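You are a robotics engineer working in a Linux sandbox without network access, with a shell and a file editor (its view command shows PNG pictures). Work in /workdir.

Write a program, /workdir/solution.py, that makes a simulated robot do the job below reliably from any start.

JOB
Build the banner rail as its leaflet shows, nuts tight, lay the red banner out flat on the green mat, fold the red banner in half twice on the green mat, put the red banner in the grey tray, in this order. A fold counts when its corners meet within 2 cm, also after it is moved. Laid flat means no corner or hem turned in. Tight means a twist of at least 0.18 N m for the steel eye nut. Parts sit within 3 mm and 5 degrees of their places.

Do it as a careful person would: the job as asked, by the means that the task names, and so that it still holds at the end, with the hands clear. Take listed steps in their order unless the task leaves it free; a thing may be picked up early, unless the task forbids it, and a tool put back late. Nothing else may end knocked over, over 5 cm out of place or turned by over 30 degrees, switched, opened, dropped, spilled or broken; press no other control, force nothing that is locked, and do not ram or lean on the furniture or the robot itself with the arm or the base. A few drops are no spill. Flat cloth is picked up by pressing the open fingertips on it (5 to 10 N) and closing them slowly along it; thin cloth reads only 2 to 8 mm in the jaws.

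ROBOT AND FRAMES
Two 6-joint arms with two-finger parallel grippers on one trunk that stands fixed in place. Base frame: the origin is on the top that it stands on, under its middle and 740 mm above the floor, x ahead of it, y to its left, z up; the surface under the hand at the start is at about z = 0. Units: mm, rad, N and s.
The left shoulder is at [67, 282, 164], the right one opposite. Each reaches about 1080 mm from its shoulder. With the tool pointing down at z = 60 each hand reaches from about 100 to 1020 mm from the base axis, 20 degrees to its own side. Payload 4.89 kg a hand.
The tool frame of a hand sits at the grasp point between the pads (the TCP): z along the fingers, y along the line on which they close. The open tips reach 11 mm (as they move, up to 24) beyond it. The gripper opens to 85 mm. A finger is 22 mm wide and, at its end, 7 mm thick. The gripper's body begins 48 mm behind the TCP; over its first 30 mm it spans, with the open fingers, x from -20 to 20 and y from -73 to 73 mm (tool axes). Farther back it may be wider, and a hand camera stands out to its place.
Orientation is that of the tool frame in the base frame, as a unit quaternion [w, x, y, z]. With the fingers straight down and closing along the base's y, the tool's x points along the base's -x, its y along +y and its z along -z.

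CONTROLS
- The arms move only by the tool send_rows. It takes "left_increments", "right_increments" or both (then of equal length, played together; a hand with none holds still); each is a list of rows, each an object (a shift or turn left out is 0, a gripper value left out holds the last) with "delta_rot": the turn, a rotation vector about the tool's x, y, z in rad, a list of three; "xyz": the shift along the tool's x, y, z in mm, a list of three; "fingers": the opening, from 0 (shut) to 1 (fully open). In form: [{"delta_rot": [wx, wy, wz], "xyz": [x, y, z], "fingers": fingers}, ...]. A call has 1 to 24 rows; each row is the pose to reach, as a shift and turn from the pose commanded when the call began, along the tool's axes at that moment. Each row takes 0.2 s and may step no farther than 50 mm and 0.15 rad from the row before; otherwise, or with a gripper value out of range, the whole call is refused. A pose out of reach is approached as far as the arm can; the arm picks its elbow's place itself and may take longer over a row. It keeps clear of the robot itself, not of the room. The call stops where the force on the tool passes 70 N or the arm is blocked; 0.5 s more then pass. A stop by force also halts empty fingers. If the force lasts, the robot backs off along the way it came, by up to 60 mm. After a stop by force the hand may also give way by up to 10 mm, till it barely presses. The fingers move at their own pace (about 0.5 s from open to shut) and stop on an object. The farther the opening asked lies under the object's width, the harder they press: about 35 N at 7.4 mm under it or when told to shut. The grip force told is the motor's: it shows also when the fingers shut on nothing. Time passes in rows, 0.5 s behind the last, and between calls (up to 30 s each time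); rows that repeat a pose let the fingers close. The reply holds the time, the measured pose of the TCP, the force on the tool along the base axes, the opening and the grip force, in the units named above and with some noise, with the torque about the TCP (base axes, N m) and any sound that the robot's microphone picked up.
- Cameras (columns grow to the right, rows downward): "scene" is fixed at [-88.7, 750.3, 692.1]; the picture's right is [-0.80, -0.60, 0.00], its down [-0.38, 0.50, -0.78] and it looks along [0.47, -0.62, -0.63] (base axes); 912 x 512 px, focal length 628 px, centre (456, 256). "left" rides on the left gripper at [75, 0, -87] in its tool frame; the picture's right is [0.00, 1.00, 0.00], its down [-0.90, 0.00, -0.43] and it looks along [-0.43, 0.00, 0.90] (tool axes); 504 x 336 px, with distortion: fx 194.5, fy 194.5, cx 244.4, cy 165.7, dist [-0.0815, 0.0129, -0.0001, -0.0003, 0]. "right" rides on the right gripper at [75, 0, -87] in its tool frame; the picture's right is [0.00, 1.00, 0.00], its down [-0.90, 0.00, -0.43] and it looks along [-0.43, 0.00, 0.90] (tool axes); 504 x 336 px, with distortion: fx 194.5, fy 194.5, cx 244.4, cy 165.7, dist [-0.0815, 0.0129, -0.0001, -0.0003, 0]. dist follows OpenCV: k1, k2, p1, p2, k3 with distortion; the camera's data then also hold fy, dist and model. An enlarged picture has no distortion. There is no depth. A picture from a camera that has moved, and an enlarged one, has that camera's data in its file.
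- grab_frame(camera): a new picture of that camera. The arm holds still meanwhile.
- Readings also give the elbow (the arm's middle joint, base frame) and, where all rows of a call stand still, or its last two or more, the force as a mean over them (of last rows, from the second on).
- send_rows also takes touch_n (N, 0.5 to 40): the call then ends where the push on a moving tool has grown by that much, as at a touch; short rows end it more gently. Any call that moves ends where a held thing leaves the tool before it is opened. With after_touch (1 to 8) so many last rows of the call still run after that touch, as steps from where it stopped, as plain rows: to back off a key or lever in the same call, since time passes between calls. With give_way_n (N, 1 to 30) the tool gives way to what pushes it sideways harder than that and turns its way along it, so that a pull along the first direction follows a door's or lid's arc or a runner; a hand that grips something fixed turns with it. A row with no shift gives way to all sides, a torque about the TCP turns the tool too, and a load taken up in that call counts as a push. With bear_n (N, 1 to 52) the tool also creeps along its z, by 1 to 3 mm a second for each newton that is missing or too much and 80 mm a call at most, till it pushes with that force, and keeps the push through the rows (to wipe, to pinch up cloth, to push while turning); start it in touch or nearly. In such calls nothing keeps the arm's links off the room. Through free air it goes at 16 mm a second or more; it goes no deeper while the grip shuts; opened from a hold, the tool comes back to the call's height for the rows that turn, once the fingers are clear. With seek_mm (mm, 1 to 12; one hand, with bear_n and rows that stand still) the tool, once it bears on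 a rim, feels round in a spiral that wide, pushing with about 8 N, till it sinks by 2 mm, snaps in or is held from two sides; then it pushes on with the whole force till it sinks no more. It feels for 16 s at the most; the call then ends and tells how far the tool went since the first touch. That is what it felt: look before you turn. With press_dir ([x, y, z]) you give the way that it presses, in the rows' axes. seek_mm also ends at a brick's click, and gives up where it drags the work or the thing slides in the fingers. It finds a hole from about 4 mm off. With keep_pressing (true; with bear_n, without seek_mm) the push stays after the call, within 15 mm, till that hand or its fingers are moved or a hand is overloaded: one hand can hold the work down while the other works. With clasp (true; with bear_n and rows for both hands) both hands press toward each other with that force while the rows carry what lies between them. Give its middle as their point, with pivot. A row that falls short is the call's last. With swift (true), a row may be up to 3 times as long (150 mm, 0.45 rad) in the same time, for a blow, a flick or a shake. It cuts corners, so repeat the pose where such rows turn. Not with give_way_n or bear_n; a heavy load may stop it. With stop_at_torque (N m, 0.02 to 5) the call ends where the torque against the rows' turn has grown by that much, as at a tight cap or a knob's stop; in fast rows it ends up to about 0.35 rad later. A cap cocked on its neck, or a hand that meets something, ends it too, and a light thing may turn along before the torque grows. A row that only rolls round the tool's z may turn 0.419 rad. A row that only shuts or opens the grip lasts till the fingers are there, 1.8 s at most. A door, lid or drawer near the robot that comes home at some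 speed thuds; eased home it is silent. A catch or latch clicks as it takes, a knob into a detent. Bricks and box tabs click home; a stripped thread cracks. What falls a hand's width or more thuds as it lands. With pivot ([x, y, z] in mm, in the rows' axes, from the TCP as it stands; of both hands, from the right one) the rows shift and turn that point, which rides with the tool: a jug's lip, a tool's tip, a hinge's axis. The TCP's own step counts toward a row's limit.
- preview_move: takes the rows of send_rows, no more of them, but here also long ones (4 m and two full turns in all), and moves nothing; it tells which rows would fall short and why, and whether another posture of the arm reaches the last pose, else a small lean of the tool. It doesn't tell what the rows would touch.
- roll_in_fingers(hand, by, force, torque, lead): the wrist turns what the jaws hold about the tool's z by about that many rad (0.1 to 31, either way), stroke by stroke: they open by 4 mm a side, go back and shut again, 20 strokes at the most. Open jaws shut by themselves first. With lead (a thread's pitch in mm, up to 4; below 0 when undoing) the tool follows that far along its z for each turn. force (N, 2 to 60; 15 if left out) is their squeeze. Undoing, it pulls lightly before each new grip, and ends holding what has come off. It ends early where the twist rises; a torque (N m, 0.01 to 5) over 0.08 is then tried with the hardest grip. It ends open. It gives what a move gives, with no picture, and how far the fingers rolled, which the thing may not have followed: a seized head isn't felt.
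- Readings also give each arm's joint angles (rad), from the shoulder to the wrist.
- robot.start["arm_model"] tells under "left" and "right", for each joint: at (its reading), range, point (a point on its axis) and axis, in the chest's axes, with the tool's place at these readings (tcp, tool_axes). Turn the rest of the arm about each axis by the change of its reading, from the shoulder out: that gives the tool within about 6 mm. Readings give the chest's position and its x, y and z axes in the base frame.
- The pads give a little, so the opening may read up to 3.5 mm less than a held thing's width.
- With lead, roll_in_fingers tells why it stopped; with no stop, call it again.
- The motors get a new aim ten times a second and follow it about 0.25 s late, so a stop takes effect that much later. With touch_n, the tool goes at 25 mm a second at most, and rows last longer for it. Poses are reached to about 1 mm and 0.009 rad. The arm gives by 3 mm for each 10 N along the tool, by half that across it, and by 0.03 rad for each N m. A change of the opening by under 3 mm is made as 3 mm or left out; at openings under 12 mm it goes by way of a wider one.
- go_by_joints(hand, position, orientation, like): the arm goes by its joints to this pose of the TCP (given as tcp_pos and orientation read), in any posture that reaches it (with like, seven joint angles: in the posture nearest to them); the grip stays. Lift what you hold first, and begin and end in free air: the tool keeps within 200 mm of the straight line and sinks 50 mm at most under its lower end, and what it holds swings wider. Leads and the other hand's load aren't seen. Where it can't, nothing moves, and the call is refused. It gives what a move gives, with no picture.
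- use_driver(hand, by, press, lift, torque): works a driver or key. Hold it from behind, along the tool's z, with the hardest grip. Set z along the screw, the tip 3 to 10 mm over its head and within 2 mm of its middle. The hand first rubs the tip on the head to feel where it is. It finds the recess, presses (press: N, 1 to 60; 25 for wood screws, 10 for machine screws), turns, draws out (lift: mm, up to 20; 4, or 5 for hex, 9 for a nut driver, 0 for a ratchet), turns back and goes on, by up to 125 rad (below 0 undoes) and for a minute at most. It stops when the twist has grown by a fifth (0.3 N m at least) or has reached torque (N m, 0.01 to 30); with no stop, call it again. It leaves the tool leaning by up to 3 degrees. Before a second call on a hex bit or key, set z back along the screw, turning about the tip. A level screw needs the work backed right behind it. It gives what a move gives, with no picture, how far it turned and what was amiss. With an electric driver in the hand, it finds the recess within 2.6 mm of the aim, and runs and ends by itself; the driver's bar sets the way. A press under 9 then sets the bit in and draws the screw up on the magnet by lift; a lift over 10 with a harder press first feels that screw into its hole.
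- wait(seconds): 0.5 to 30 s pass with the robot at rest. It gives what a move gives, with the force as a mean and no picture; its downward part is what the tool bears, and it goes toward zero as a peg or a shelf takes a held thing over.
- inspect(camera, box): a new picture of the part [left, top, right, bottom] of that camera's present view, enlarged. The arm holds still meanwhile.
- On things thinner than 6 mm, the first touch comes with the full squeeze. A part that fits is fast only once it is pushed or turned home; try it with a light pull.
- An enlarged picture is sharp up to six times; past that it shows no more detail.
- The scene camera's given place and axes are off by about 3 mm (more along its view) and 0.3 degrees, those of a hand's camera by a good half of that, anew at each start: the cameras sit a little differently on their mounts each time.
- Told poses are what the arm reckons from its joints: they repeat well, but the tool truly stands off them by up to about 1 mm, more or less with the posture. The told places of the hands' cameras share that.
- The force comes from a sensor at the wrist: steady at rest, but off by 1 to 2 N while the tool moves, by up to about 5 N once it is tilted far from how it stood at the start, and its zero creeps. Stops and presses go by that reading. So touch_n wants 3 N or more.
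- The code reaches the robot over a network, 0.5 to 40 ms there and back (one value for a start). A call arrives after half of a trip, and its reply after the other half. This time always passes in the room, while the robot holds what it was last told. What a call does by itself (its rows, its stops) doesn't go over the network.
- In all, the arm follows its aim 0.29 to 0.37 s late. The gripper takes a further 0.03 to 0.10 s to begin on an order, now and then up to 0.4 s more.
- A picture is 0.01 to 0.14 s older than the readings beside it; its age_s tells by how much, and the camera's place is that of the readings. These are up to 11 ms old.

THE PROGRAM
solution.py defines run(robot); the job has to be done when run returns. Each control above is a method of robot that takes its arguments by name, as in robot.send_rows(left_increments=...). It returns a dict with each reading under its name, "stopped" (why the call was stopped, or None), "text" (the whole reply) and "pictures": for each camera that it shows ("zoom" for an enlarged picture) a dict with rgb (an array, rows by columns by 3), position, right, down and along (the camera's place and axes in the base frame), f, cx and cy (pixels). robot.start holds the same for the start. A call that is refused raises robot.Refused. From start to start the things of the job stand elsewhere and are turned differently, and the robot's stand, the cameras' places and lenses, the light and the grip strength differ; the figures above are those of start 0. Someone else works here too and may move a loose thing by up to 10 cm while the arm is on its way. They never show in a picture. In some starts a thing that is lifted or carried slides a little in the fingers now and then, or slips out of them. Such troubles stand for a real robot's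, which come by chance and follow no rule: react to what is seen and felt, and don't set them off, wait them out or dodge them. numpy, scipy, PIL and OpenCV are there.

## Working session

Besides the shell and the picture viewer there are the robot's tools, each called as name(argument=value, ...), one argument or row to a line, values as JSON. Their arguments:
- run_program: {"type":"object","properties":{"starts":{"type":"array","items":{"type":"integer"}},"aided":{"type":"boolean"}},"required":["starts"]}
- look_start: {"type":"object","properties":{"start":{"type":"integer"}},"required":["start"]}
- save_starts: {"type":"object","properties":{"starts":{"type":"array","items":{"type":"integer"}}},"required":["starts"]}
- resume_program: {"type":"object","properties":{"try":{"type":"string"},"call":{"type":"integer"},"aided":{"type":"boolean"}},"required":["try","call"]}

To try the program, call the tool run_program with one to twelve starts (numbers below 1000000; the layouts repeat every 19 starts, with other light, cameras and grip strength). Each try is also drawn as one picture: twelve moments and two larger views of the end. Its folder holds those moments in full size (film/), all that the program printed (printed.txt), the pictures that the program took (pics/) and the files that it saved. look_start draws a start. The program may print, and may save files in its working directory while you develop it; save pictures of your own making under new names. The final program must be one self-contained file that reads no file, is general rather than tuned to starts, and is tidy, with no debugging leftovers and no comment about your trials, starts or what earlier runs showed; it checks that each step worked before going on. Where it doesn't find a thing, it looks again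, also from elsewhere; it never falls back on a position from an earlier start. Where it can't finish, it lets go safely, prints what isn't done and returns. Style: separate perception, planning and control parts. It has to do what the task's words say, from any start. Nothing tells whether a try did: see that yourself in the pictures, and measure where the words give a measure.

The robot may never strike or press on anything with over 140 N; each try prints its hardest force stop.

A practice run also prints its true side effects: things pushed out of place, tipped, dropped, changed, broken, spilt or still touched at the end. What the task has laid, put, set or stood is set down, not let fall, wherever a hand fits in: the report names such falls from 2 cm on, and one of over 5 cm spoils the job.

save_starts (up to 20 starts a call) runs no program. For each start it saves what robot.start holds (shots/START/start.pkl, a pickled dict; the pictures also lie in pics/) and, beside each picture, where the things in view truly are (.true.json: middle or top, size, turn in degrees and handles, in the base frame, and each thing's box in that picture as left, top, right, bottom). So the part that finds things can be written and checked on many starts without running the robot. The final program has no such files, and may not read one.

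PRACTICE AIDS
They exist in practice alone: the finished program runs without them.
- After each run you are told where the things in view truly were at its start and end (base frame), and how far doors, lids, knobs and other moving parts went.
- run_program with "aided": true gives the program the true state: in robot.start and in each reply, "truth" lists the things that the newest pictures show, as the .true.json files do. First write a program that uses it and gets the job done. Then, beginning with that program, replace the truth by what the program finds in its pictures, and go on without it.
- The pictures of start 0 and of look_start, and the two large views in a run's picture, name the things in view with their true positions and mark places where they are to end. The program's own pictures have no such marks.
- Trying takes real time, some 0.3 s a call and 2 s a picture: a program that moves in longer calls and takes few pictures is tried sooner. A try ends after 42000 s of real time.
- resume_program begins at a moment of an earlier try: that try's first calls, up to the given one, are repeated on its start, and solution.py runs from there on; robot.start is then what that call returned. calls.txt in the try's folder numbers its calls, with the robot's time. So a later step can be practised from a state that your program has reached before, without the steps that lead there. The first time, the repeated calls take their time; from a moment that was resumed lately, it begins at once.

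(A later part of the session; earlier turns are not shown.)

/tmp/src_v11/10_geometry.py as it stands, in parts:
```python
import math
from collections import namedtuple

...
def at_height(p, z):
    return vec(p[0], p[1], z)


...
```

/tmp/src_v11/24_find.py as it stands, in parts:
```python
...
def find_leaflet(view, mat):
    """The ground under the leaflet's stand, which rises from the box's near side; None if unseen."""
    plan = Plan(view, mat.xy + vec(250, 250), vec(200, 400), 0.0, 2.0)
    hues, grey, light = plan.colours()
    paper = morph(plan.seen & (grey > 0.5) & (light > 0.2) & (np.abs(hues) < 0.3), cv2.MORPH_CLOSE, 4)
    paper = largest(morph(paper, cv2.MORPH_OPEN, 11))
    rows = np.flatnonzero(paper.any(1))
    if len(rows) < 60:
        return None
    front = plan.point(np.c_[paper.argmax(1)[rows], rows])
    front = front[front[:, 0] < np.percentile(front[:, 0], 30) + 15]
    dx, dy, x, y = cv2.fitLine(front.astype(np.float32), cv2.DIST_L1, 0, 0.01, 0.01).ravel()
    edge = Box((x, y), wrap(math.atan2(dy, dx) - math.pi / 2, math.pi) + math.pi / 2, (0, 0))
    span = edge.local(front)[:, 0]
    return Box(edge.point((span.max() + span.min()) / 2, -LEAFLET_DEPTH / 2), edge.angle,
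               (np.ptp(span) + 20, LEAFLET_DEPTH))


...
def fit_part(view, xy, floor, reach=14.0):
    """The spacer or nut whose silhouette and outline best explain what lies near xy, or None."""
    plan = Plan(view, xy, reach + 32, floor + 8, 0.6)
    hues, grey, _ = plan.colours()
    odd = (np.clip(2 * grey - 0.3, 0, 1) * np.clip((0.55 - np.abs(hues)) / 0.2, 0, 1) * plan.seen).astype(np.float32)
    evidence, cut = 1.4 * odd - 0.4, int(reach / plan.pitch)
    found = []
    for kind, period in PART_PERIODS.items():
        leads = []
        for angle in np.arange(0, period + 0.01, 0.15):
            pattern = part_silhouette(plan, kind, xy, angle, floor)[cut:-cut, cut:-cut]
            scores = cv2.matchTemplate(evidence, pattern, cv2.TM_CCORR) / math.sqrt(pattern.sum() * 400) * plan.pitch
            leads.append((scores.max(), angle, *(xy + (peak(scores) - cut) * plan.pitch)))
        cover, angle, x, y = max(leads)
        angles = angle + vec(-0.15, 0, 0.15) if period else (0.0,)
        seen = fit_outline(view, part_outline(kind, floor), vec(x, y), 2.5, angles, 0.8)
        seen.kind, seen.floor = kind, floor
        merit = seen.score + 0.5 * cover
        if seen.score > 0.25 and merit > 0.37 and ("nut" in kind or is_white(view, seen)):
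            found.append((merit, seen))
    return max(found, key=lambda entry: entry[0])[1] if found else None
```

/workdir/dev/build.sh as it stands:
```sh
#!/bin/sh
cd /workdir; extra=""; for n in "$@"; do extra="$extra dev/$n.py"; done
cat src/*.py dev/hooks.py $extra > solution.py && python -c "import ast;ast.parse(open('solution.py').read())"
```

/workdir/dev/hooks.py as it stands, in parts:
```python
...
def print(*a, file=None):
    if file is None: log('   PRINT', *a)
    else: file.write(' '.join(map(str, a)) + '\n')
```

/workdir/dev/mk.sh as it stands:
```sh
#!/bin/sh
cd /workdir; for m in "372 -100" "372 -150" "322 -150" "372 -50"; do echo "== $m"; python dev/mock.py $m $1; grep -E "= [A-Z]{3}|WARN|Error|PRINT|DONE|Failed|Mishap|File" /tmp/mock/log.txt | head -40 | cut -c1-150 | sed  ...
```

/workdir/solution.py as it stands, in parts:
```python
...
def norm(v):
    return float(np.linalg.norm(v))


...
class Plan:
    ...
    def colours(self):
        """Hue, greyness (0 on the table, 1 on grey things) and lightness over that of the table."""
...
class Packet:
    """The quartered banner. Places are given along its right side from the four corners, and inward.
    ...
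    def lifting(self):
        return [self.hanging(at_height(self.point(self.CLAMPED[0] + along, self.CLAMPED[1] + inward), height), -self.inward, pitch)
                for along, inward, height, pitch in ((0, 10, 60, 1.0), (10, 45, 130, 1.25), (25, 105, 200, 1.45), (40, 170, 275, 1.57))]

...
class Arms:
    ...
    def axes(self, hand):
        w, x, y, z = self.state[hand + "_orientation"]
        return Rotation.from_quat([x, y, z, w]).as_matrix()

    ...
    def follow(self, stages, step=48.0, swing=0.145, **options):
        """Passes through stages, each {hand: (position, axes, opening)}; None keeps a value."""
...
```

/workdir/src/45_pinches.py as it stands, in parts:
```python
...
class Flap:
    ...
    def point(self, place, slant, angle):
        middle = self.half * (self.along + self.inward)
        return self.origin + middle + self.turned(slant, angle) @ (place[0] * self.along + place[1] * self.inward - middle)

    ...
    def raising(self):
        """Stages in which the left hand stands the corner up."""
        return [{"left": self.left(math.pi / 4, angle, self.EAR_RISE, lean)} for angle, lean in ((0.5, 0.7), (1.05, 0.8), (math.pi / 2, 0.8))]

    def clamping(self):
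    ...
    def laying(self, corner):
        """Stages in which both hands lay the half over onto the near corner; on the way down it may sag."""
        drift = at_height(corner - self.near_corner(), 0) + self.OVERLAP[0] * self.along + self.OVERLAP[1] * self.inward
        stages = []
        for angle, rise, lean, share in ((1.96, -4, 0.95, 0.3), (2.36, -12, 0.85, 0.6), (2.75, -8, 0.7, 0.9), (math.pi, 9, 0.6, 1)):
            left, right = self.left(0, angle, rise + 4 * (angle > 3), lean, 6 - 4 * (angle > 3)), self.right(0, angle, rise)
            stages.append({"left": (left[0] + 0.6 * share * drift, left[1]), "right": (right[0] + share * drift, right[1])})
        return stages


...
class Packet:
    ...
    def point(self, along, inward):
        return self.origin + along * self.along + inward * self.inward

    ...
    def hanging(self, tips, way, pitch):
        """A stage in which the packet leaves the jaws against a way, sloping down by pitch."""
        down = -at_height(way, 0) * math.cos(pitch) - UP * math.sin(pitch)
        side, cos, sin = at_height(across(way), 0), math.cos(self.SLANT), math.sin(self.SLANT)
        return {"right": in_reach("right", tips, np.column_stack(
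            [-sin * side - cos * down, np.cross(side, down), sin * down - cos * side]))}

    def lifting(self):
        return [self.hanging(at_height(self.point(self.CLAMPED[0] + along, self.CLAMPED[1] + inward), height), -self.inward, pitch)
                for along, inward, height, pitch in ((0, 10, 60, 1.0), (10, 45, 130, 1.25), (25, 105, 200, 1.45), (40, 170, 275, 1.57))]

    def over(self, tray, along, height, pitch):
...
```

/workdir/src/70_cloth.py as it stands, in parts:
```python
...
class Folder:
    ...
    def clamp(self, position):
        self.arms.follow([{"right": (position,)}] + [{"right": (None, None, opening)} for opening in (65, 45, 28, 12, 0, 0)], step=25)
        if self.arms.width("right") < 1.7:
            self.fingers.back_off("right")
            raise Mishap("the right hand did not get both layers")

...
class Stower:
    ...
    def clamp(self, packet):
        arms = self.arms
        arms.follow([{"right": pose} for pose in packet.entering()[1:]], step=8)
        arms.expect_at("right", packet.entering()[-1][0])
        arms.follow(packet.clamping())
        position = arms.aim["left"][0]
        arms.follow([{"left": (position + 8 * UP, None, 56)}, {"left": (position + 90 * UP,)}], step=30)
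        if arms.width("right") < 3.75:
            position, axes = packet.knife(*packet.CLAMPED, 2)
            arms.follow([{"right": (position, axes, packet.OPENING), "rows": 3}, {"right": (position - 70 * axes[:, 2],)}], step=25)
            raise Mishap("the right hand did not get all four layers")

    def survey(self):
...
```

```bash
cd /workdir && python - <<'EOF'
def rep(p,a,b):
    s=open(p).read(); assert s.count(a)==1,(p,a); open(p,'w').write(s.replace(a,b))
rep('src/24_find.py',"""    hues, grey, light = plan.colours()
    mat, table =""","""    hues, grey, _ = plan.colours()
    mat, table =""")
p='src/45_pinches.py'
rep(p,"""self.EAR_RISE, lean)} for angle, lean in ((0.5, 0.7), (1.05, 0.8), (math.pi / 2, 0.8))]""","""self.EAR_RISE, lean)}
                for angle, lean in ((0.5, 0.7), (1.05, 0.8), (math.pi / 2, 0.8))]""")
rep(p,"""(2.36, -12, 0.85, 0.6), (2.75, -8, 0.7, 0.9), (math.pi, 9, 0.6, 1)):""","""(2.36, -12, 0.85, 0.6),
                                         (2.75, -8, 0.7, 0.9), (math.pi, 9, 0.6, 1)):""")
rep(p,"""        return [self.hanging(at_height(self.point(self.CLAMPED[0] + along, self.CLAMPED[1] + inward), height), -self.inward, pitch)
                for along, inward, height, pitch in ((0, 10, 60, 1.0), (10, 45, 130, 1.25), (25, 105, 200, 1.45), (40, 170, 275, 1.57))]
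""","""        course = (((0, 10), 60, 1.0), ((10, 45), 130, 1.25), ((25, 105), 200, 1.45), ((40, 170), 275, 1.57))
        return [self.hanging(at_height(self.point(*np.add(self.CLAMPED, shift)), height), -self.inward, pitch)
                for shift, height, pitch in course]
""")
p='src/70_cloth.py'
rep(p,"""        self.arms.follow([{"right": (position,)}] + [{"right": (None, None, opening)} for opening in (65, 45, 28, 12, 0, 0)], step=25)
""","""        closing = [{"right": (None, None, opening)} for opening in (65, 45, 28, 12, 0, 0)]
        self.arms.follow([{"right": (position,)}] + closing, step=25)
""")
rep(p,"""            arms.follow([{"right": (position, axes, packet.OPENING), "rows": 3}, {"right": (position - 70 * axes[:, 2],)}], step=25)
""","""            arms.follow([{"right": (position, axes, packet.OPENING), "rows": 3},
                         {"right": (position - 70 * axes[:, 2],)}], step=25)
""")
rep('src/10_geometry.py','import math\nfrom coll','''"""Builds the banner rail, lays the banner out flat, folds it twice and puts it in the tray.

The parts follow in this order: geometry, perception, planning, control and the job itself.
Lengths are in mm and angles in rad, in the robot's base frame.
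"""
import math
from coll''')
EOF
cat src/*.py > solution.py && TRU=1 dev/mk.sh 5 2>&1 | tail -5; cat src/*.py | cmp - solution.py && cp -r src /tmp/src_v12
```

```text
    G['LIMIT'][0]=150
    ~^^^^^^^^^
KeyError: 'LIMIT'
grep: /tmp/mock/log.txt: No such file or directory
```

```bash
cd /workdir && dev/build.sh f2 v4 v6 && TRU=1 dev/mk.sh 5 2>&1 | tail -5; cat src/*.py > solution.py; python -c "
import sys; sys.path.insert(0,'/workdir')
import solution as s, numpy as np
class Sh: corners=np.array([[400,50],[260,50],[260,-170],[400,-170]],float)
print([x['right'][0].round(1) for x in s.Packet(Sh).lifting()])"; rm -rf __pycache__; cat src/*.py | cmp - solution.py && echo same
```

```text
VAR0| 1.01/o0.50|WIP| 1.01/o0.50|FLAT|   WARN {'near': (97, 5, [518, -31, 153, 323, -168, 158])}|FOLD2|   WARN {'near': (78, 11, [259, 29, 37, 256, -120, 31])}|   WARN {'near': (80, 0, [259, 29, 37, 256, -120, 35])}| 0.25/S20|JUT4,5|STOW|   WARN {'near': (16, 5, [358, -73, 25, 413, -160, 39])}|   WARN {'near': (16, 0, [358, -73, 25, 413, -160, 39])}|   WARN {'near': (18, 0, [354, -72, 28, 413, -160, 39])}|   WARN {'near': (10, 6, [337, -69, 36, 359, -158, 39])}|   WARN {'near': (26, 2, [337, -69, 36, 284, -157, 33])}|   WARN {'near': (32, 0, [337, -69, 44, 286, -160, 29])}|   WARN {'near': (57, 5, [337, -69, 126, 310, -193, 87])}|   PRINT trying again: the right hand did not get all four layers|   WARN {'near': (57, 0, [337, -69, 126, 310, -193, 87])}|   WARN {'near': (84, 0, [337, -69, 156, 310, -193, 87])}|   WARN {'near': (49, 0, [337, -69, 156, 310, -193, 125])}|   WARN {'near': (76, 0, [358, -34, 168, 312, -201, 146])}| 0.25/S20|COR|OPP|NXT0| 0.25/S20|COR|  File "sol", line 2800, in run|  File "sol", line 2884, in go|  File "sol", line 2669, in do|  File "sol", line 2692, in step|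  File "sol", line 2313, in improve|  File "sol", line 2381, in by_corners|  File "sol", line 2831, in _w|  File "sol", line 2436, in take_opposite_corner|  File "sol", line 2831, in _w|  File "sol", line 2427, in look_from_left|
== 322 -150
VAR0| 1.01/o0.50|WIP| 1.01/o0.50|FLAT|   WARN {'near': (90, 5, [469, -31, 153, 280, -163, 157])}|FOLD2|   WARN {'near': (78, 11, [209, 29, 37, 206, -119, 31])}|   WARN {'near': (80, 0, [209, 29, 37, 206, -119, 35])}|   WARN {'near': (108, 7, [209, 53, 119, 177, -119, 111])}| 0.25/S20|JUT4,5|STOW|   WARN {'near': (16, 5, [308, -73, 25, 363, -160, 39])}|   WARN {'near': (16, 0, [308, -73, 25, 363, -160, 39])}|   WARN {'near': (18, 0, [304, -72, 28, 363, -160, 39])}|   WARN {'near': (10, 6, [287, -69, 36, 309, -158, 39])}|   WARN {'near': (26, 2, [287, -69, 36, 234, -157, 33])}|   WARN {'near': (32, 0, [287, -69, 44, 236, -160, 29])}|   WARN {'near': (57, 5, [287, -69, 126, 260, -193, 87])}|   PRINT trying again: the right hand did not get all four layers|   WARN {'near': (57, 0, [287, -69, 126, 260, -193, 87])}|   WARN {'near': (84, 0, [287, -69, 156, 260, -193, 87])}|   WARN {'near': (49, 0, [287, -69, 156, 260, -193, 125])}|   WARN {'near': (76, 0, [310, -34, 168, 263, -202, 146])}| 0.25/S20|COR|OPP|NXT0| 0.25/S20|COR|  File "sol", line 2800, in run|  File "sol", line 2884, in go|  File "sol", line 2669, in do|  File "sol", line 2692, in step|  File "sol", line 2313, in improve|  File "sol", line 2381, in by_corners|  File "sol", line 2831, in _w|  File "sol", line 2436, in take_opposite_corner|  File "sol", line 2831, in _w|
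== 372 -50
VAR0| 1.01/o0.50|WIP| 1.01/o0.50|FLAT|   WARN {'near': (107, 5, [522, 69, 152, 319, -72, 154])}|FOLD2|   WARN {'near': (78, 11, [259, 29, 37, 256, -120, 31])}|   WARN {'near': (80, 0, [259, 29, 37, 256, -120, 35])}| 0.25/S20|JUT5,7|STOW|   WARN {'near': (16, 5, [358, -73, 25, 413, -160, 39])}|   WARN {'near': (16, 0, [358, -73, 25, 413, -160, 39])}|   WARN {'near': (18, 0, [354, -72, 28, 413, -160, 39])}|   WARN {'near': (10, 6, [337, -70, 36, 359, -159, 39])}|   WARN {'near': (26, 2, [337, -70, 36, 284, -158, 33])}|   WARN {'near': (32, 0, [337, -70, 44, 286, -160, 29])}|   WARN {'near': (57, 5, [337, -70, 126, 310, -193, 87])}|   PRINT trying again: the right hand did not get all four layers|   WARN {'near': (57, 0, [337, -70, 126, 310, -193, 87])}|   WARN {'near': (84, 0, [337, -70, 156, 310, -193, 87])}|   WARN {'near': (49, 0, [337, -70, 156, 310, -193, 125])}|   WARN {'near': (75, 0, [365, -30, 166, 310, -196, 146])}| 0.25/S20|COR|OPP|NONXT| 0.25/S20|COR|NOOPP|  File "sol", line 2800, in run|  File "sol", line 2884, in go|  File "sol", line 2669, in do|  File "sol", line 2681, in step|  File "sol", line 2831, in _w|  File "sol", line 2155, in survey|  File "sol", line 1598, in area|  File "sol", line 1594, in enlarge|  File "sol", line 2866, in _call2|
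[array([ 298. , -147.5,   76.4]), array([ 308. , -108.2,  148.5]), array([323. , -44.4, 219.4]), array([338. ,  23. , 294.5])]
same
```

run_program(
  starts=[2000,2001,2002,2003,2004,2005,2006,2007,2008,2009,2010,2011],
)

```text
start 2000: the program ran to its end; ended at 629 s after 368 calls; force stops 0; side effects: none; picture: runs/081_start2000/film.png
truly, at the start (base frame, mm): black clamp strip middle [384.0, 307.0, 5.0], turned 0.0 degrees; white nylon spacer middle [284.0, 445.0, 5.0], turned 137.0 degrees; white nylon spacer middle [442.0, 401.0, 5.0], turned 87.0 degrees; steel eye nut middle [171.0, 362.0, 8.0], turned -104.0 degrees; steel eye nut middle [281.0, 382.0, 8.0], turned -63.0 degrees; red banner middle [353.0, -125.0, 26.0], its own corners [[233.0, -179.0, 4.0], [344.0, -186.0, 4.0], [463.0, -228.0, 18.0], [305.0, -120.0, 53.0]], 21% lying open; green mat top [372.0, -100.0, 3.0], turned -90.0 degrees; banner rail leaflet middle [648.0, 210.0, 133.0], turned -90.0 degrees; banner rail middle [372.0, 235.0, 29.0], turned 0.0 degrees
truly, at the end (base frame, mm): black clamp strip middle [370.0, 236.0, 28.0], turned 0.0 degrees; white nylon spacer middle [255.0, 236.0, 38.0], turned 72.0 degrees; steel eye nut middle [486.0, 236.0, 63.0], turned -3.0 degrees; steel eye nut middle [256.0, 236.0, 63.0], turned 3.0 degrees; red banner middle [363.0, -539.0, 8.0], its own corners [[467.0, -608.0, 10.0], [462.0, -607.0, 11.0], [466.0, -601.0, 11.0], [468.0, -602.0, 5.0]], 27% lying open; green mat top [372.0, -100.0, 3.0], turned -90.0 degrees; grey tray top [332.0, -533.0, 4.0], turned -93.0 degrees; banner rail middle [371.0, 236.0, 29.0], turned 0.0 degrees; grey tray middle [332.0, -533.0, 18.0], turned -93.0 degrees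; banner rail leaflet middle [648.0, 210.0, 133.0], turned -90.0 degrees
done: the rail is built and the banner lies folded in the tray

start 2001: the program ran to its end; ended at 642 s after 391 calls; force stops 0; side effects: none; picture: runs/081_start2001/film.png
truly, at the start (base frame, mm): black clamp strip middle [307.0, 479.0, 5.0], turned 5.0 degrees; white nylon spacer middle [198.0, 357.0, 5.0], turned -131.0 degrees; white nylon spacer middle [392.0, 359.0, 5.0], turned -49.0 degrees; steel eye nut middle [495.0, 335.0, 8.0], turned 146.0 degrees; steel eye nut middle [453.0, 406.0, 8.0], turned 52.0 degrees; red banner middle [347.0, -101.0, 27.0], its own corners [[226.0, -152.0, 4.0], [336.0, -159.0, 4.0], [480.0, -197.0, 12.0], [363.0, -36.0, 52.0]], 23% lying open; green mat top [372.0, -50.0, 3.0], turned -90.0 degrees
truly, at the end (base frame, mm): black clamp strip middle [373.0, 285.0, 28.0], turned 0.0 degrees; white nylon spacer middle [487.0, 285.0, 38.0], turned 100.0 degrees; white nylon spacer middle [258.0, 286.0, 38.0], turned -78.0 degrees; steel eye nut middle [258.0, 286.0, 63.0], turned 0.0 degrees; steel eye nut middle [488.0, 285.0, 63.0], turned 3.0 degrees; red banner middle [340.0, -484.0, 9.0], its own corners [[438.0, -556.0, 9.0], [432.0, -564.0, 5.0], [432.0, -563.0, 7.0], [429.0, -564.0, 7.0]], 26% lying open; green mat top [372.0, -50.0, 3.0], turned -90.0 degrees; grey tray top [317.0, -473.0, 4.0], turned -102.0 degrees; banner rail middle [373.0, 285.0, 29.0], turned 0.0 degrees; grey tray middle [317.0, -473.0, 18.0], turned -102.0 degrees; banner rail leaflet middle [644.0, 250.0, 133.0], turned -90.0 degrees
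trying again: the flat spacer is no longer where it was seen
done: the rail is built and the banner lies folded in the tray

start 2002: the program ran to its end; ended at 618 s after 369 calls; force stops 0; side effects: none; picture: runs/081_start2002/film.png
truly, at the start (base frame, mm): black clamp strip middle [291.0, 327.0, 5.0], turned -10.0 degrees; white nylon spacer middle [506.0, 321.0, 5.0], turned -42.0 degrees; white nylon spacer middle [386.0, 446.0, 5.0], turned -62.0 degrees; steel eye nut middle [317.0, 457.0, 8.0], turned -10.0 degrees; steel eye nut middle [453.0, 474.0, 8.0], turned 43.0 degrees; red banner middle [330.0, -58.0, 24.0], its own corners [[265.0, -158.0, 4.0], [351.0, -159.0, 4.0], [498.0, -65.0, 10.0], [323.0, 27.0, 30.0]], 23% lying open; green mat top [372.0, -100.0, 3.0], turned -90.0 degrees; banner rail leaflet middle [644.0, 200.0, 133.0], turned -90.0 degrees; banner rail middle [372.0, 235.0, 29.0], turned 0.0 degrees
truly, at the end (base frame, mm): black clamp strip middle [372.0, 235.0, 28.0], turned 0.0 degrees; white nylon spacer middle [257.0, 234.0, 38.0], turned -97.0 degrees; white nylon spacer middle [487.0, 235.0, 38.0], turned -103.0 degrees; steel eye nut middle [257.0, 234.0, 63.0], turned -3.0 degrees; steel eye nut middle [487.0, 236.0, 63.0], turned -4.0 degrees; red banner middle [421.0, -513.0, 10.0], its own corners [[522.0, -582.0, 7.0], [518.0, -583.0, 9.0], [523.0, -575.0, 9.0], [521.0, -577.0, 5.0]], 25% lying open; green mat top [372.0, -100.0, 3.0], turned -90.0 degrees; grey tray top [389.0, -511.0, 4.0], turned -88.0 degrees; banner rail middle [372.0, 235.0, 29.0], turned 0.0 degrees; grey tray middle [389.0, -511.0, 18.0], turned -88.0 degrees; banner rail leaflet middle [644.0, 200.0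, 133.0], turned -90.0 degrees
done: the rail is built and the banner lies folded in the tray

start 2003: the program ran to its end; ended at 665 s after 386 calls; force stops 0; side effects: none; picture: runs/081_start2003/film.png
truly, at the start (base frame, mm): black clamp strip middle [250.0, 261.0, 5.0], turned 8.0 degrees; white nylon spacer middle [261.0, 424.0, 5.0], turned 77.0 degrees; steel eye nut middle [275.0, 364.0, 8.0], turned -162.0 degrees; steel eye nut middle [355.0, 340.0, 8.0], turned 119.0 degrees; red banner middle [389.0, -202.0, 25.0], its own corners [[265.0, -253.0, 4.0], [371.0, -257.0, 4.0], [490.0, -324.0, 4.0], [447.0, -146.0, 5.0]], 25% lying open; green mat top [322.0, -150.0, 3.0], turned -90.0 degrees; grey tray top [380.0, -557.0, 4.0], turned -87.0 degrees; banner rail leaflet middle [594.0, 150.0, 133.0], turned -90.0 degrees; banner rail middle [322.0, 185.0, 29.0], turned 0.0 degrees
truly, at the end (base frame, mm): black clamp strip middle [322.0, 185.0, 28.0], turned 0.0 degrees; steel eye nut middle [436.0, 184.0, 63.0], turned -3.0 degrees; steel eye nut middle [206.0, 185.0, 63.0], turned -1.0 degrees; red banner middle [403.0, -556.0, 10.0], its own corners [[517.0, -600.0, 8.0], [509.0, -613.0, 13.0], [515.0, -602.0, 10.0], [515.0, -602.0, 5.0]], 26% lying open; green mat top [322.0, -150.0, 3.0], turned -90.0 degrees; grey tray top [380.0, -557.0, 4.0], turned -87.0 degrees; banner rail middle [321.0, 185.0, 29.0], turned 0.0 degrees; grey tray middle [380.0, -557.0, 18.0], turned -87.0 degrees; banner rail leaflet middle [594.0, 150.0, 133.0], turned -90.0 degrees
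trying again: the fingers missed the flat spacer
done: the rail is built and the banner lies folded in the tray

start 2004: the program ran to its end; ended at 534 s after 338 calls; force stops 0; side effects: none; picture: runs/081_start2004/film.png
truly, at the start (base frame, mm): black clamp strip middle [335.0, 309.0, 5.0], turned 5.0 degrees; white nylon spacer middle [228.0, 432.0, 5.0], turned 68.0 degrees; white nylon spacer middle [340.0, 411.0, 5.0], turned 73.0 degrees; steel eye nut middle [478.0, 378.0, 8.0], turned -180.0 degrees; steel eye nut middle [388.0, 449.0, 8.0], turned -36.0 degrees; red banner middle [359.0, -37.0, 25.0], its own corners [[294.0, -137.0, 4.0], [380.0, -95.0, 4.0], [520.0, -39.0, 22.0], [330.0, -47.0, 69.0]], 22% lying open; green mat top [372.0, -100.0, 3.0], turned -90.0 degrees; grey tray top [382.0, -515.0, 4.0], turned -91.0 degrees; banner rail leaflet middle [644.0, 200.0, 133.0], turned -90.0 degrees; banner rail middle [372.0, 235.0, 29.0], turned 0.0 degrees
truly, at the end (base frame, mm): black clamp strip middle [371.0, 236.0, 28.0], turned 0.0 degrees; white nylon spacer middle [486.0, 236.0, 38.0], turned -50.0 degrees; white nylon spacer middle [256.0, 236.0, 38.0], turned 7.0 degrees; steel eye nut middle [256.0, 236.0, 63.0], turned 0.0 degrees; steel eye nut middle [486.0, 236.0, 63.0], turned -2.0 degrees; red banner middle [409.0, -520.0, 10.0], its own corners [[515.0, -580.0, 16.0], [514.0, -575.0, 5.0], [517.0, -579.0, 7.0], [512.0, -581.0, 13.0]], 26% lying open; green mat top [372.0, -100.0, 3.0], turned -90.0 degrees; grey tray top [382.0, -515.0, 4.0], turned -91.0 degrees; banner rail middle [371.0, 236.0, 29.0], turned 0.0 degrees; grey tray middle [382.0, -515.0, 18.0], turned -91.0 degrees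; banner rail leaflet middle [644.0, 200.0, 133.0], turned -90.0 degrees
trying again: the lying nut slipped
done: the rail is built and the banner lies folded in the tray

start 2005: the program ran to its end; ended at 609 s after 357 calls; force stops 0; side effects: none; picture: runs/081_start2005/film.png
truly, at the start (base frame, mm): black clamp strip middle [373.0, 311.0, 5.0], turned -3.0 degrees; white nylon spacer middle [296.0, 388.0, 5.0], turned -124.0 degrees; white nylon spacer middle [523.0, 387.0, 5.0], turned 88.0 degrees; steel eye nut middle [79.0, 264.0, 8.0], turned -94.0 degrees; steel eye nut middle [383.0, 373.0, 8.0], turned -99.0 degrees; red banner middle [320.0, -47.0, 24.0], its own corners [[256.0, -169.0, 4.0], [353.0, -109.0, 8.0], [435.0, -65.0, 4.0], [280.0, 10.0, 51.0]], 22% lying open; green mat top [372.0, -100.0, 3.0], turned -90.0 degrees; banner rail leaflet middle [646.0, 218.0, 133.0], turned -89.0 degrees; banner rail middle [372.0, 235.0, 29.0], turned 0.0 degrees
truly, at the end (base frame, mm): black clamp strip middle [372.0, 236.0, 28.0], turned 0.0 degrees; white nylon spacer middle [257.0, 236.0, 38.0], turned -179.0 degrees; white nylon spacer middle [487.0, 236.0, 38.0], turned 42.0 degrees; steel eye nut middle [257.0, 236.0, 63.0], turned -1.0 degrees; steel eye nut middle [487.0, 235.0, 63.0], turned -1.0 degrees; red banner middle [360.0, -546.0, 8.0], its own corners [[456.0, -617.0, 10.0], [453.0, -624.0, 5.0], [452.0, -628.0, 7.0], [448.0, -626.0, 10.0]], 26% lying open; green mat top [372.0, -100.0, 3.0], turned -90.0 degrees; grey tray top [331.0, -548.0, 4.0], turned -96.0 degrees; banner rail middle [372.0, 236.0, 29.0], turned 0.0 degrees; grey tray middle [331.0, -548.0, 18.0], turned -96.0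 degrees; banner rail leaflet middle [646.0, 218.0, 133.0], turned -89.0 degrees
done: the rail is built and the banner lies folded in the tray

start 2006: the program ran to its end; ended at 935 s after 601 calls; force stops 0; side effects: none; picture: runs/081_start2006/film.png
truly, at the start (base frame, mm): black clamp strip middle [342.0, 320.0, 5.0], turned 4.0 degrees; white nylon spacer middle [219.0, 421.0, 5.0], turned -105.0 degrees; white nylon spacer middle [376.0, 406.0, 5.0], turned -48.0 degrees; steel eye nut middle [328.0, 385.0, 8.0], turned 74.0 degrees; steel eye nut middle [450.0, 418.0, 8.0], turned -160.0 degrees; red banner middle [399.0, -164.0, 27.0], its own corners [[323.0, -252.0, 4.0], [410.0, -221.0, 4.0], [537.0, -193.0, 4.0], [370.0, -95.0, 33.0]], 21% lying open; green mat top [372.0, -100.0, 3.0], turned -90.0 degrees; grey tray top [443.0, -546.0, 4.0], turned -91.0 degrees; banner rail leaflet middle [644.0, 200.0, 133.0], turned -90.0 degrees; banner rail middle [372.0, 235.0, 29.0], turned 0.0 degrees
truly, at the end (base frame, mm): black clamp strip middle [372.0, 236.0, 28.0], turned 0.0 degrees; white nylon spacer middle [487.0, 235.0, 38.0], turned 90.0 degrees; white nylon spacer middle [257.0, 236.0, 38.0], turned -112.0 degrees; steel eye nut middle [257.0, 236.0, 63.0], turned -2.0 degrees; steel eye nut middle [487.0, 236.0, 63.0], turned 2.0 degrees; red banner middle [473.0, -544.0, 9.0], its own corners [[581.0, -603.0, 11.0], [578.0, -603.0, 5.0], [579.0, -606.0, 7.0], [575.0, -610.0, 11.0]], 26% lying open; green mat top [372.0, -100.0, 3.0], turned -90.0 degrees; grey tray top [443.0, -546.0, 4.0], turned -91.0 degrees; banner rail middle [372.0, 236.0, 29.0], turned 0.0 degrees; grey tray middle [443.0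, -546.0, 18.0], turned -91.0 degrees; banner rail leaflet middle [644.0, 200.0, 133.0], turned -90.0 degrees
trying again: the strip did not go on
trying again: the banner slipped out of the right hand
trying again: the fingers did not get the banner
trying again: the fingers did not get the banner
done: the rail is built and the banner lies folded in the tray

start 2007: the program ran to its end; ended at 608 s after 392 calls; force stops 1, the hardest at 93 N; side effects: none; picture: runs/081_start2007/film.png
truly, at the start (base frame, mm): black clamp strip middle [364.0, 271.0, 5.0], turned -1.0 degrees; white nylon spacer middle [446.0, 372.0, 5.0], turned 63.0 degrees; white nylon spacer middle [176.0, 391.0, 5.0], turned -85.0 degrees; steel eye nut middle [375.0, 348.0, 8.0], turned 125.0 degrees; red banner middle [367.0, -94.0, 25.0], its own corners [[288.0, -198.0, 4.0], [391.0, -157.0, 4.0], [525.0, -120.0, 6.0], [369.0, -22.0, 29.0]], 23% lying open; grey tray top [401.0, -581.0, 4.0], turned -84.0 degrees; banner rail leaflet middle [644.0, 150.0, 133.0], turned -90.0 degrees; banner rail middle [372.0, 185.0, 29.0], turned 0.0 degrees
truly, at the end (base frame, mm): black clamp strip middle [372.0, 186.0, 28.0], turned 0.0 degrees; white nylon spacer middle [257.0, 185.0, 38.0], turned 5.0 degrees; white nylon spacer middle [488.0, 186.0, 38.0], turned 98.0 degrees; steel eye nut middle [487.0, 186.0, 63.0], turned 4.0 degrees; steel eye nut middle [257.0, 186.0, 63.0], turned -3.0 degrees; red banner middle [431.0, -576.0, 10.0], its own corners [[543.0, -625.0, 10.0], [541.0, -622.0, 5.0], [542.0, -621.0, 6.0], [538.0, -629.0, 7.0]], 25% lying open; green mat top [372.0, -150.0, 3.0], turned -90.0 degrees; grey tray top [401.0, -581.0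, 4.0], turned -84.0 degrees; banner rail middle [372.0, 186.0, 29.0], turned 0.0 degrees; grey tray middle [401.0, -581.0, 18.0], turned -84.0 degrees; banner rail leaflet middle [644.0, 150.0, 133.0], turned -90.0 degrees
trying again: the flat spacer slipped
trying again: a move was cut short: stopped in row 7 (right hand): the held thing left the tool; the commanded pose is now the measured one
trying again: the flat spacer did not go on
done: the rail is built and the banner lies folded in the tray

start 2008: the program ran to its end; ended at 509 s after 299 calls; force stops 0; side effects: none; picture: runs/081_start2008/film.png
truly, at the start (base frame, mm): black clamp strip middle [297.0, 254.0, 5.0], turned 179.0 degrees; white nylon spacer middle [365.0, 319.0, 5.0], turned 155.0 degrees; white nylon spacer middle [40.0, 226.0, 5.0], turned -77.0 degrees; steel eye nut middle [259.0, 411.0, 8.0], turned 128.0 degrees; red banner middle [314.0, -169.0, 24.0], its own corners [[216.0, -249.0, 4.0], [309.0, -219.0, 4.0], [466.0, -239.0, 4.0], [333.0, -106.0, 39.0]], 24% lying open; green mat top [322.0, -150.0, 3.0], turned -90.0 degrees; banner rail leaflet middle [594.0, 150.0, 133.0], turned -90.0 degrees; banner rail middle [322.0, 185.0, 29.0], turned 0.0 degrees
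truly, at the end (base frame, mm): black clamp strip middle [322.0, 185.0, 28.0], turned 180.0 degrees; white nylon spacer middle [437.0, 185.0, 38.0], turned 86.0 degrees; steel eye nut middle [437.0, 185.0, 63.0], turned -1.0 degrees; steel eye nut middle [207.0, 186.0, 63.0], turned -3.0 degrees; red banner middle [347.0, -579.0, 8.0], its own corners [[465.0, -607.0, 11.0], [462.0, -620.0, 5.0], [463.0, -623.0, 9.0], [459.0, -621.0, 14.0]], 26% lying open; green mat top [322.0, -150.0, 3.0], turned -90.0 degrees; grey tray top [319.0, -582.0, 4.0], turned -82.0 degrees; banner rail middle [322.0, 186.0, 29.0], turned 0.0 degrees; grey tray middle [319.0, -582.0, 18.0], turned -82.0 degrees; banner rail leaflet middle [594.0, 150.0, 133.0], turned -90.0 degrees
done: the rail is built and the banner lies folded in the tray

start 2009: the program ran to its end; ended at 588 s after 331 calls; force stops 0; side effects: none; picture: runs/081_start2009/film.png
truly, at the start (base frame, mm): black clamp strip middle [323.0, 244.0, 5.0], turned -1.0 degrees; white nylon spacer middle [378.0, 402.0, 5.0], turned -44.0 degrees; steel eye nut middle [282.0, 403.0, 8.0], turned 101.0 degrees; steel eye nut middle [423.0, 355.0, 8.0], turned 171.0 degrees; red banner middle [326.0, -177.0, 23.0], its own corners [[211.0, -254.0, 4.0], [317.0, -257.0, 4.0], [479.0, -253.0, 4.0], [343.0, -102.0, 4.0]], 31% lying open; green mat top [322.0, -150.0, 3.0], turned -90.0 degrees; grey tray top [358.0, -594.0, 4.0], turned -96.0 degrees; banner rail leaflet middle [594.0, 150.0, 133.0], turned -90.0 degrees; banner rail middle [322.0, 185.0, 29.0], turned 0.0 degrees
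truly, at the end (base frame, mm): black clamp strip middle [323.0, 186.0, 28.0], turned 0.0 degrees; white nylon spacer middle [207.0, 186.0, 38.0], turned -71.0 degrees; white nylon spacer middle [438.0, 185.0, 38.0], turned -103.0 degrees; steel eye nut middle [437.0, 185.0, 63.0], turned 1.0 degrees; steel eye nut middle [207.0, 186.0, 63.0], turned 0.0 degrees; red banner middle [384.0, -598.0, 9.0], its own corners [[490.0, -657.0, 10.0], [484.0, -667.0, 5.0], [485.0, -667.0, 8.0], [483.0, -670.0, 9.0]], 25% lying open; green mat top [322.0, -150.0, 3.0], turned -90.0 degrees; grey tray top [358.0, -594.0, 4.0], turned -96.0 degrees; banner rail middle [322.0, 185.0, 29.0], turned 0.0 degrees; grey tray middle [358.0, -594.0, 18.0], turned -96.0 degrees; banner rail leaflet middle [594.0, 150.0, 133.0], turned -90.0 degrees
trying again: a move was cut short: stopped in row 5 (right hand): the held thing left the tool; the commanded pose is now the measured one
done: the rail is built and the banner lies folded in the tray

start 2010: the program ran to its end; ended at 562 s after 340 calls; force stops 0; side effects: none; picture: runs/081_start2010/film.png
truly, at the start (base frame, mm): black clamp strip middle [300.0, 311.0, 5.0], turned 4.0 degrees; white nylon spacer middle [300.0, 430.0, 5.0], turned 51.0 degrees; white nylon spacer middle [260.0, 397.0, 5.0], turned -105.0 degrees; steel eye nut middle [381.0, 442.0, 8.0], turned -59.0 degrees; steel eye nut middle [477.0, 400.0, 8.0], turned 154.0 degrees; red banner middle [340.0, -57.0, 23.0], its own corners [[254.0, -171.0, 4.0], [360.0, -141.0, 4.0], [504.0, -59.0, 4.0], [342.0, 12.0, 29.0]], 24% lying open; green mat top [372.0, -100.0, 3.0], turned -90.0 degrees; grey tray top [465.0,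 -527.0, 4.0], turned -78.0 degrees; banner rail middle [372.0, 235.0, 29.0], turned 0.0 degrees; banner rail leaflet middle [644.0, 200.0, 133.0], turned -90.0 degrees
truly, at the end (base frame, mm): black clamp strip middle [373.0, 236.0, 28.0], turned 0.0 degrees; white nylon spacer middle [487.0, 236.0, 38.0], turned 23.0 degrees; white nylon spacer middle [257.0, 235.0, 38.0], turned -179.0 degrees; steel eye nut middle [487.0, 236.0, 63.0], turned -1.0 degrees; steel eye nut middle [257.0, 236.0, 63.0], turned 1.0 degrees; red banner middle [494.0, -520.0, 9.0], its own corners [[612.0, -554.0, 9.0], [608.0, -555.0, 5.0], [610.0, -554.0, 7.0], [607.0, -562.0, 7.0]], 26% lying open; green mat top [372.0, -100.0, 3.0], turned -90.0 degrees; grey tray top [465.0, -527.0, 4.0], turned -78.0 degrees; banner rail middle [372.0, 236.0, 29.0], turned 0.0 degrees; grey tray middle [465.0, -527.0, 18.0], turned -78.0 degrees; banner rail leaflet middle [644.0, 200.0, 133.0], turned -90.0 degrees
trying again: the fingers missed the flat spacer
trying again: the flat spacer is no longer where it was seen
done: the rail is built and the banner lies folded in the tray

start 2011: the program ran to its end; ended at 844 s after 484 calls; force stops 0; side effects: none; picture: runs/081_start2011/film.png
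truly, at the start (base frame, mm): black clamp strip middle [372.0, 307.0, 5.0], turned 0.0 degrees; white nylon spacer middle [173.0, 244.0, 5.0], turned -60.0 degrees; white nylon spacer middle [538.0, 456.0, 5.0], turned -4.0 degrees; steel eye nut middle [388.0, 450.0, 8.0], turned 37.0 degrees; steel eye nut middle [263.0, 356.0, 8.0], turned 108.0 degrees; red banner middle [349.0, -110.0, 24.0], its own corners [[230.0, -148.0, 4.0], [325.0, -173.0, 4.0], [469.0, -217.0, 4.0], [399.0, -54.0, 20.0]], 23% lying open; green mat top [372.0, -100.0, 3.0], turned -90.0 degrees; grey tray top [461.0, -540.0, 4.0], turned -93.0 degrees; banner rail leaflet middle [644.0, 200.0, 133.0], turned -90.0 degrees; banner rail middle [372.0, 235.0, 29.0], turned 0.0 degrees
truly, at the end (base frame, mm): black clamp strip middle [372.0, 236.0, 28.0], turned 0.0 degrees; white nylon spacer middle [486.0, 235.0, 38.0], turned 14.0 degrees; steel eye nut middle [486.0, 235.0, 63.0], turned 4.0 degrees; steel eye nut middle [256.0, 236.0, 63.0], turned 3.0 degrees; red banner middle [484.0, -535.0, 10.0], its own corners [[581.0, -603.0, 8.0], [578.0, -604.0, 11.0], [587.0, -599.0, 12.0], [582.0, -603.0, 6.0]], 25% lying open; green mat top [372.0, -100.0, 3.0], turned -90.0 degrees; grey tray top [461.0, -540.0, 4.0], turned -93.0 degrees; banner rail middle [371.0, 236.0, 29.0], turned 0.0 degrees; grey tray middle [461.0, -540.0, 18.0], turned -93.0 degrees; banner rail leaflet middle [644.0, 200.0, 133.0], turned -90.0 degrees
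trying again: the right hand did not get all four layers
done: the rail is built and the banner lies folded in the tray
```

```bash
cd /workdir && cp solution.py /tmp/solution_081.py && python - <<'EOF'
import numpy as np
C={2000:[[467,-608,10],[462,-607,11],[466,-601,11],[468,-602,5]],
2001:[[438,-556,9],[432,-564,5],[432,-563,7],[429,-564,7]],
2002:[[522,-582,7],[518,-583,9],[523,-575,9],[521,-577,5]],
2003:[[517,-600,8],[509,-613,13],[515,-602,10],[515,-602,5]],
2004:[[515,-580,16],[514,-575,5],[517,-579,7],[512,-581,13]],
2005:[[456,-617,10],[453,-624,5],[452,-628,7],[448,-626,10]],
2006:[[581,-603,11],[578,-603,5],[579,-606,7],[575,-610,11]],
2007:[[543,-625,10],[541,-622,5],[542,-621,6],[538,-629,7]],
2008:[[465,-607,11],[462,-620,5],[463,-623,9],[459,-621,14]],
2009:[[490,-657,10],[484,-667,5],[485,-667,8],[483,-670,9]],
2010:[[612,-554,9],[608,-555,5],[610,-554,7],[607,-562,7]],
2011:[[581,-603,8],[578,-604,11],[587,-599,12],[582,-603,6]]}
for k,c in C.items():
    c=np.array(c,float); print(k,round(max(np.linalg.norm(a-b) for a in c for b in c),1))
EOF
ls runs/081_start2007 runs/081_start2007/film; grep -n -i "stop\|force" runs/081_start2007/calls.txt | cut -c1-260 | head -20; head -c 1500 runs/081_start2007/calls.txt
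```

```text
2000 9.8
2001 12.2
2002 9.4
2003 16.1
2004 12.1
2005 12.1
2006 9.7
2007 9.0
2008 16.2
2009 14.8
2010 9.6
2011 10.3
runs/081_start2007:
calls.txt
film
film.png
pics
printed.txt
solution.py

runs/081_start2007/film:
00_0s.png
01_24s.png
02_47s.png
03_82s.png
04_108s.png
05_139s.png
06_179s.png
07_232s.png
08_292s.png
09_406s.png
10_500s.png
11_608s.png
1 0.1 s grab_frame
2 0.1 s grab_frame
3 3.8 s send_rows
4 3.8 s grab_frame
5 5.4 s send_rows
6 5.4 s inspect
7 5.4 s inspect
8 5.4 s inspect
9 6.1 s inspect
10 7.1 s inspect
11 11.3 s send_rows
12 11.4 s inspect
13 11.4 s inspect
14 11.4 s inspect
15 12.3 s inspect
16 13.8 s inspect
17 15.0 s inspect
18 16.3 s inspect
19 17.6 s inspect
20 18.9 s inspect
21 24.3 s send_rows
22 24.3 s inspect
23 26.1 s send_rows
24 26.1 s inspect
25 27.9 s send_rows
26 27.9 s inspect
27 29.8 s send_rows
28 29.8 s inspect
29 31.0 s send_rows
30 31.0 s inspect
31 31.1 s preview_move
32 34.1 s send_rows
33 34.1 s inspect
34 35.7 s send_rows
35 35.7 s inspect
36 37.0 s send_rows
37 37.0 s inspect
38 39.0 s send_rows
39 39.0 s inspect
40 39.2 s preview_move
41 40.6 s send_rows
42 40.6 s inspect
43 41.6 s send_rows
44 43.7 s send_rows
45 45.3 s send_rows
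46 46.3 s send_rows
47 47.5 s send_rows
48 48.3 s send_rows
49 50.5 s send_rows
50 51.5 s send_rows
51 52.5 s send_rows
52 53.7 s send_rows
53 53.7 s inspect
54 56.1 s send_rows
55 56.1 s inspect
56 56.2 s preview_move
57 57.9 s send_rows
58 57.9 s inspect
59 59.8 s send_rows
60 62.7 s send_rows
61 63.7 s send_rows
62 64.8 s send_rows
63 65.8 s send_rows
64 66.8 s send_rows
65 68.5 s send_rows
66 68.5 s inspect
67 70.2 s send_rows
68 70.3 s inspect
69 70.3 s inspect
70 70.3 s inspect
71 70.3 s inspect
72 71.2 s inspect
73 72.4 s preview_move
74 74.0 s send_rows
75 74.0 s inspect
76 75.8 s send_rows
77 77.9 s send_rows
78 78.9 s send_rows
79 79.9 s se
```

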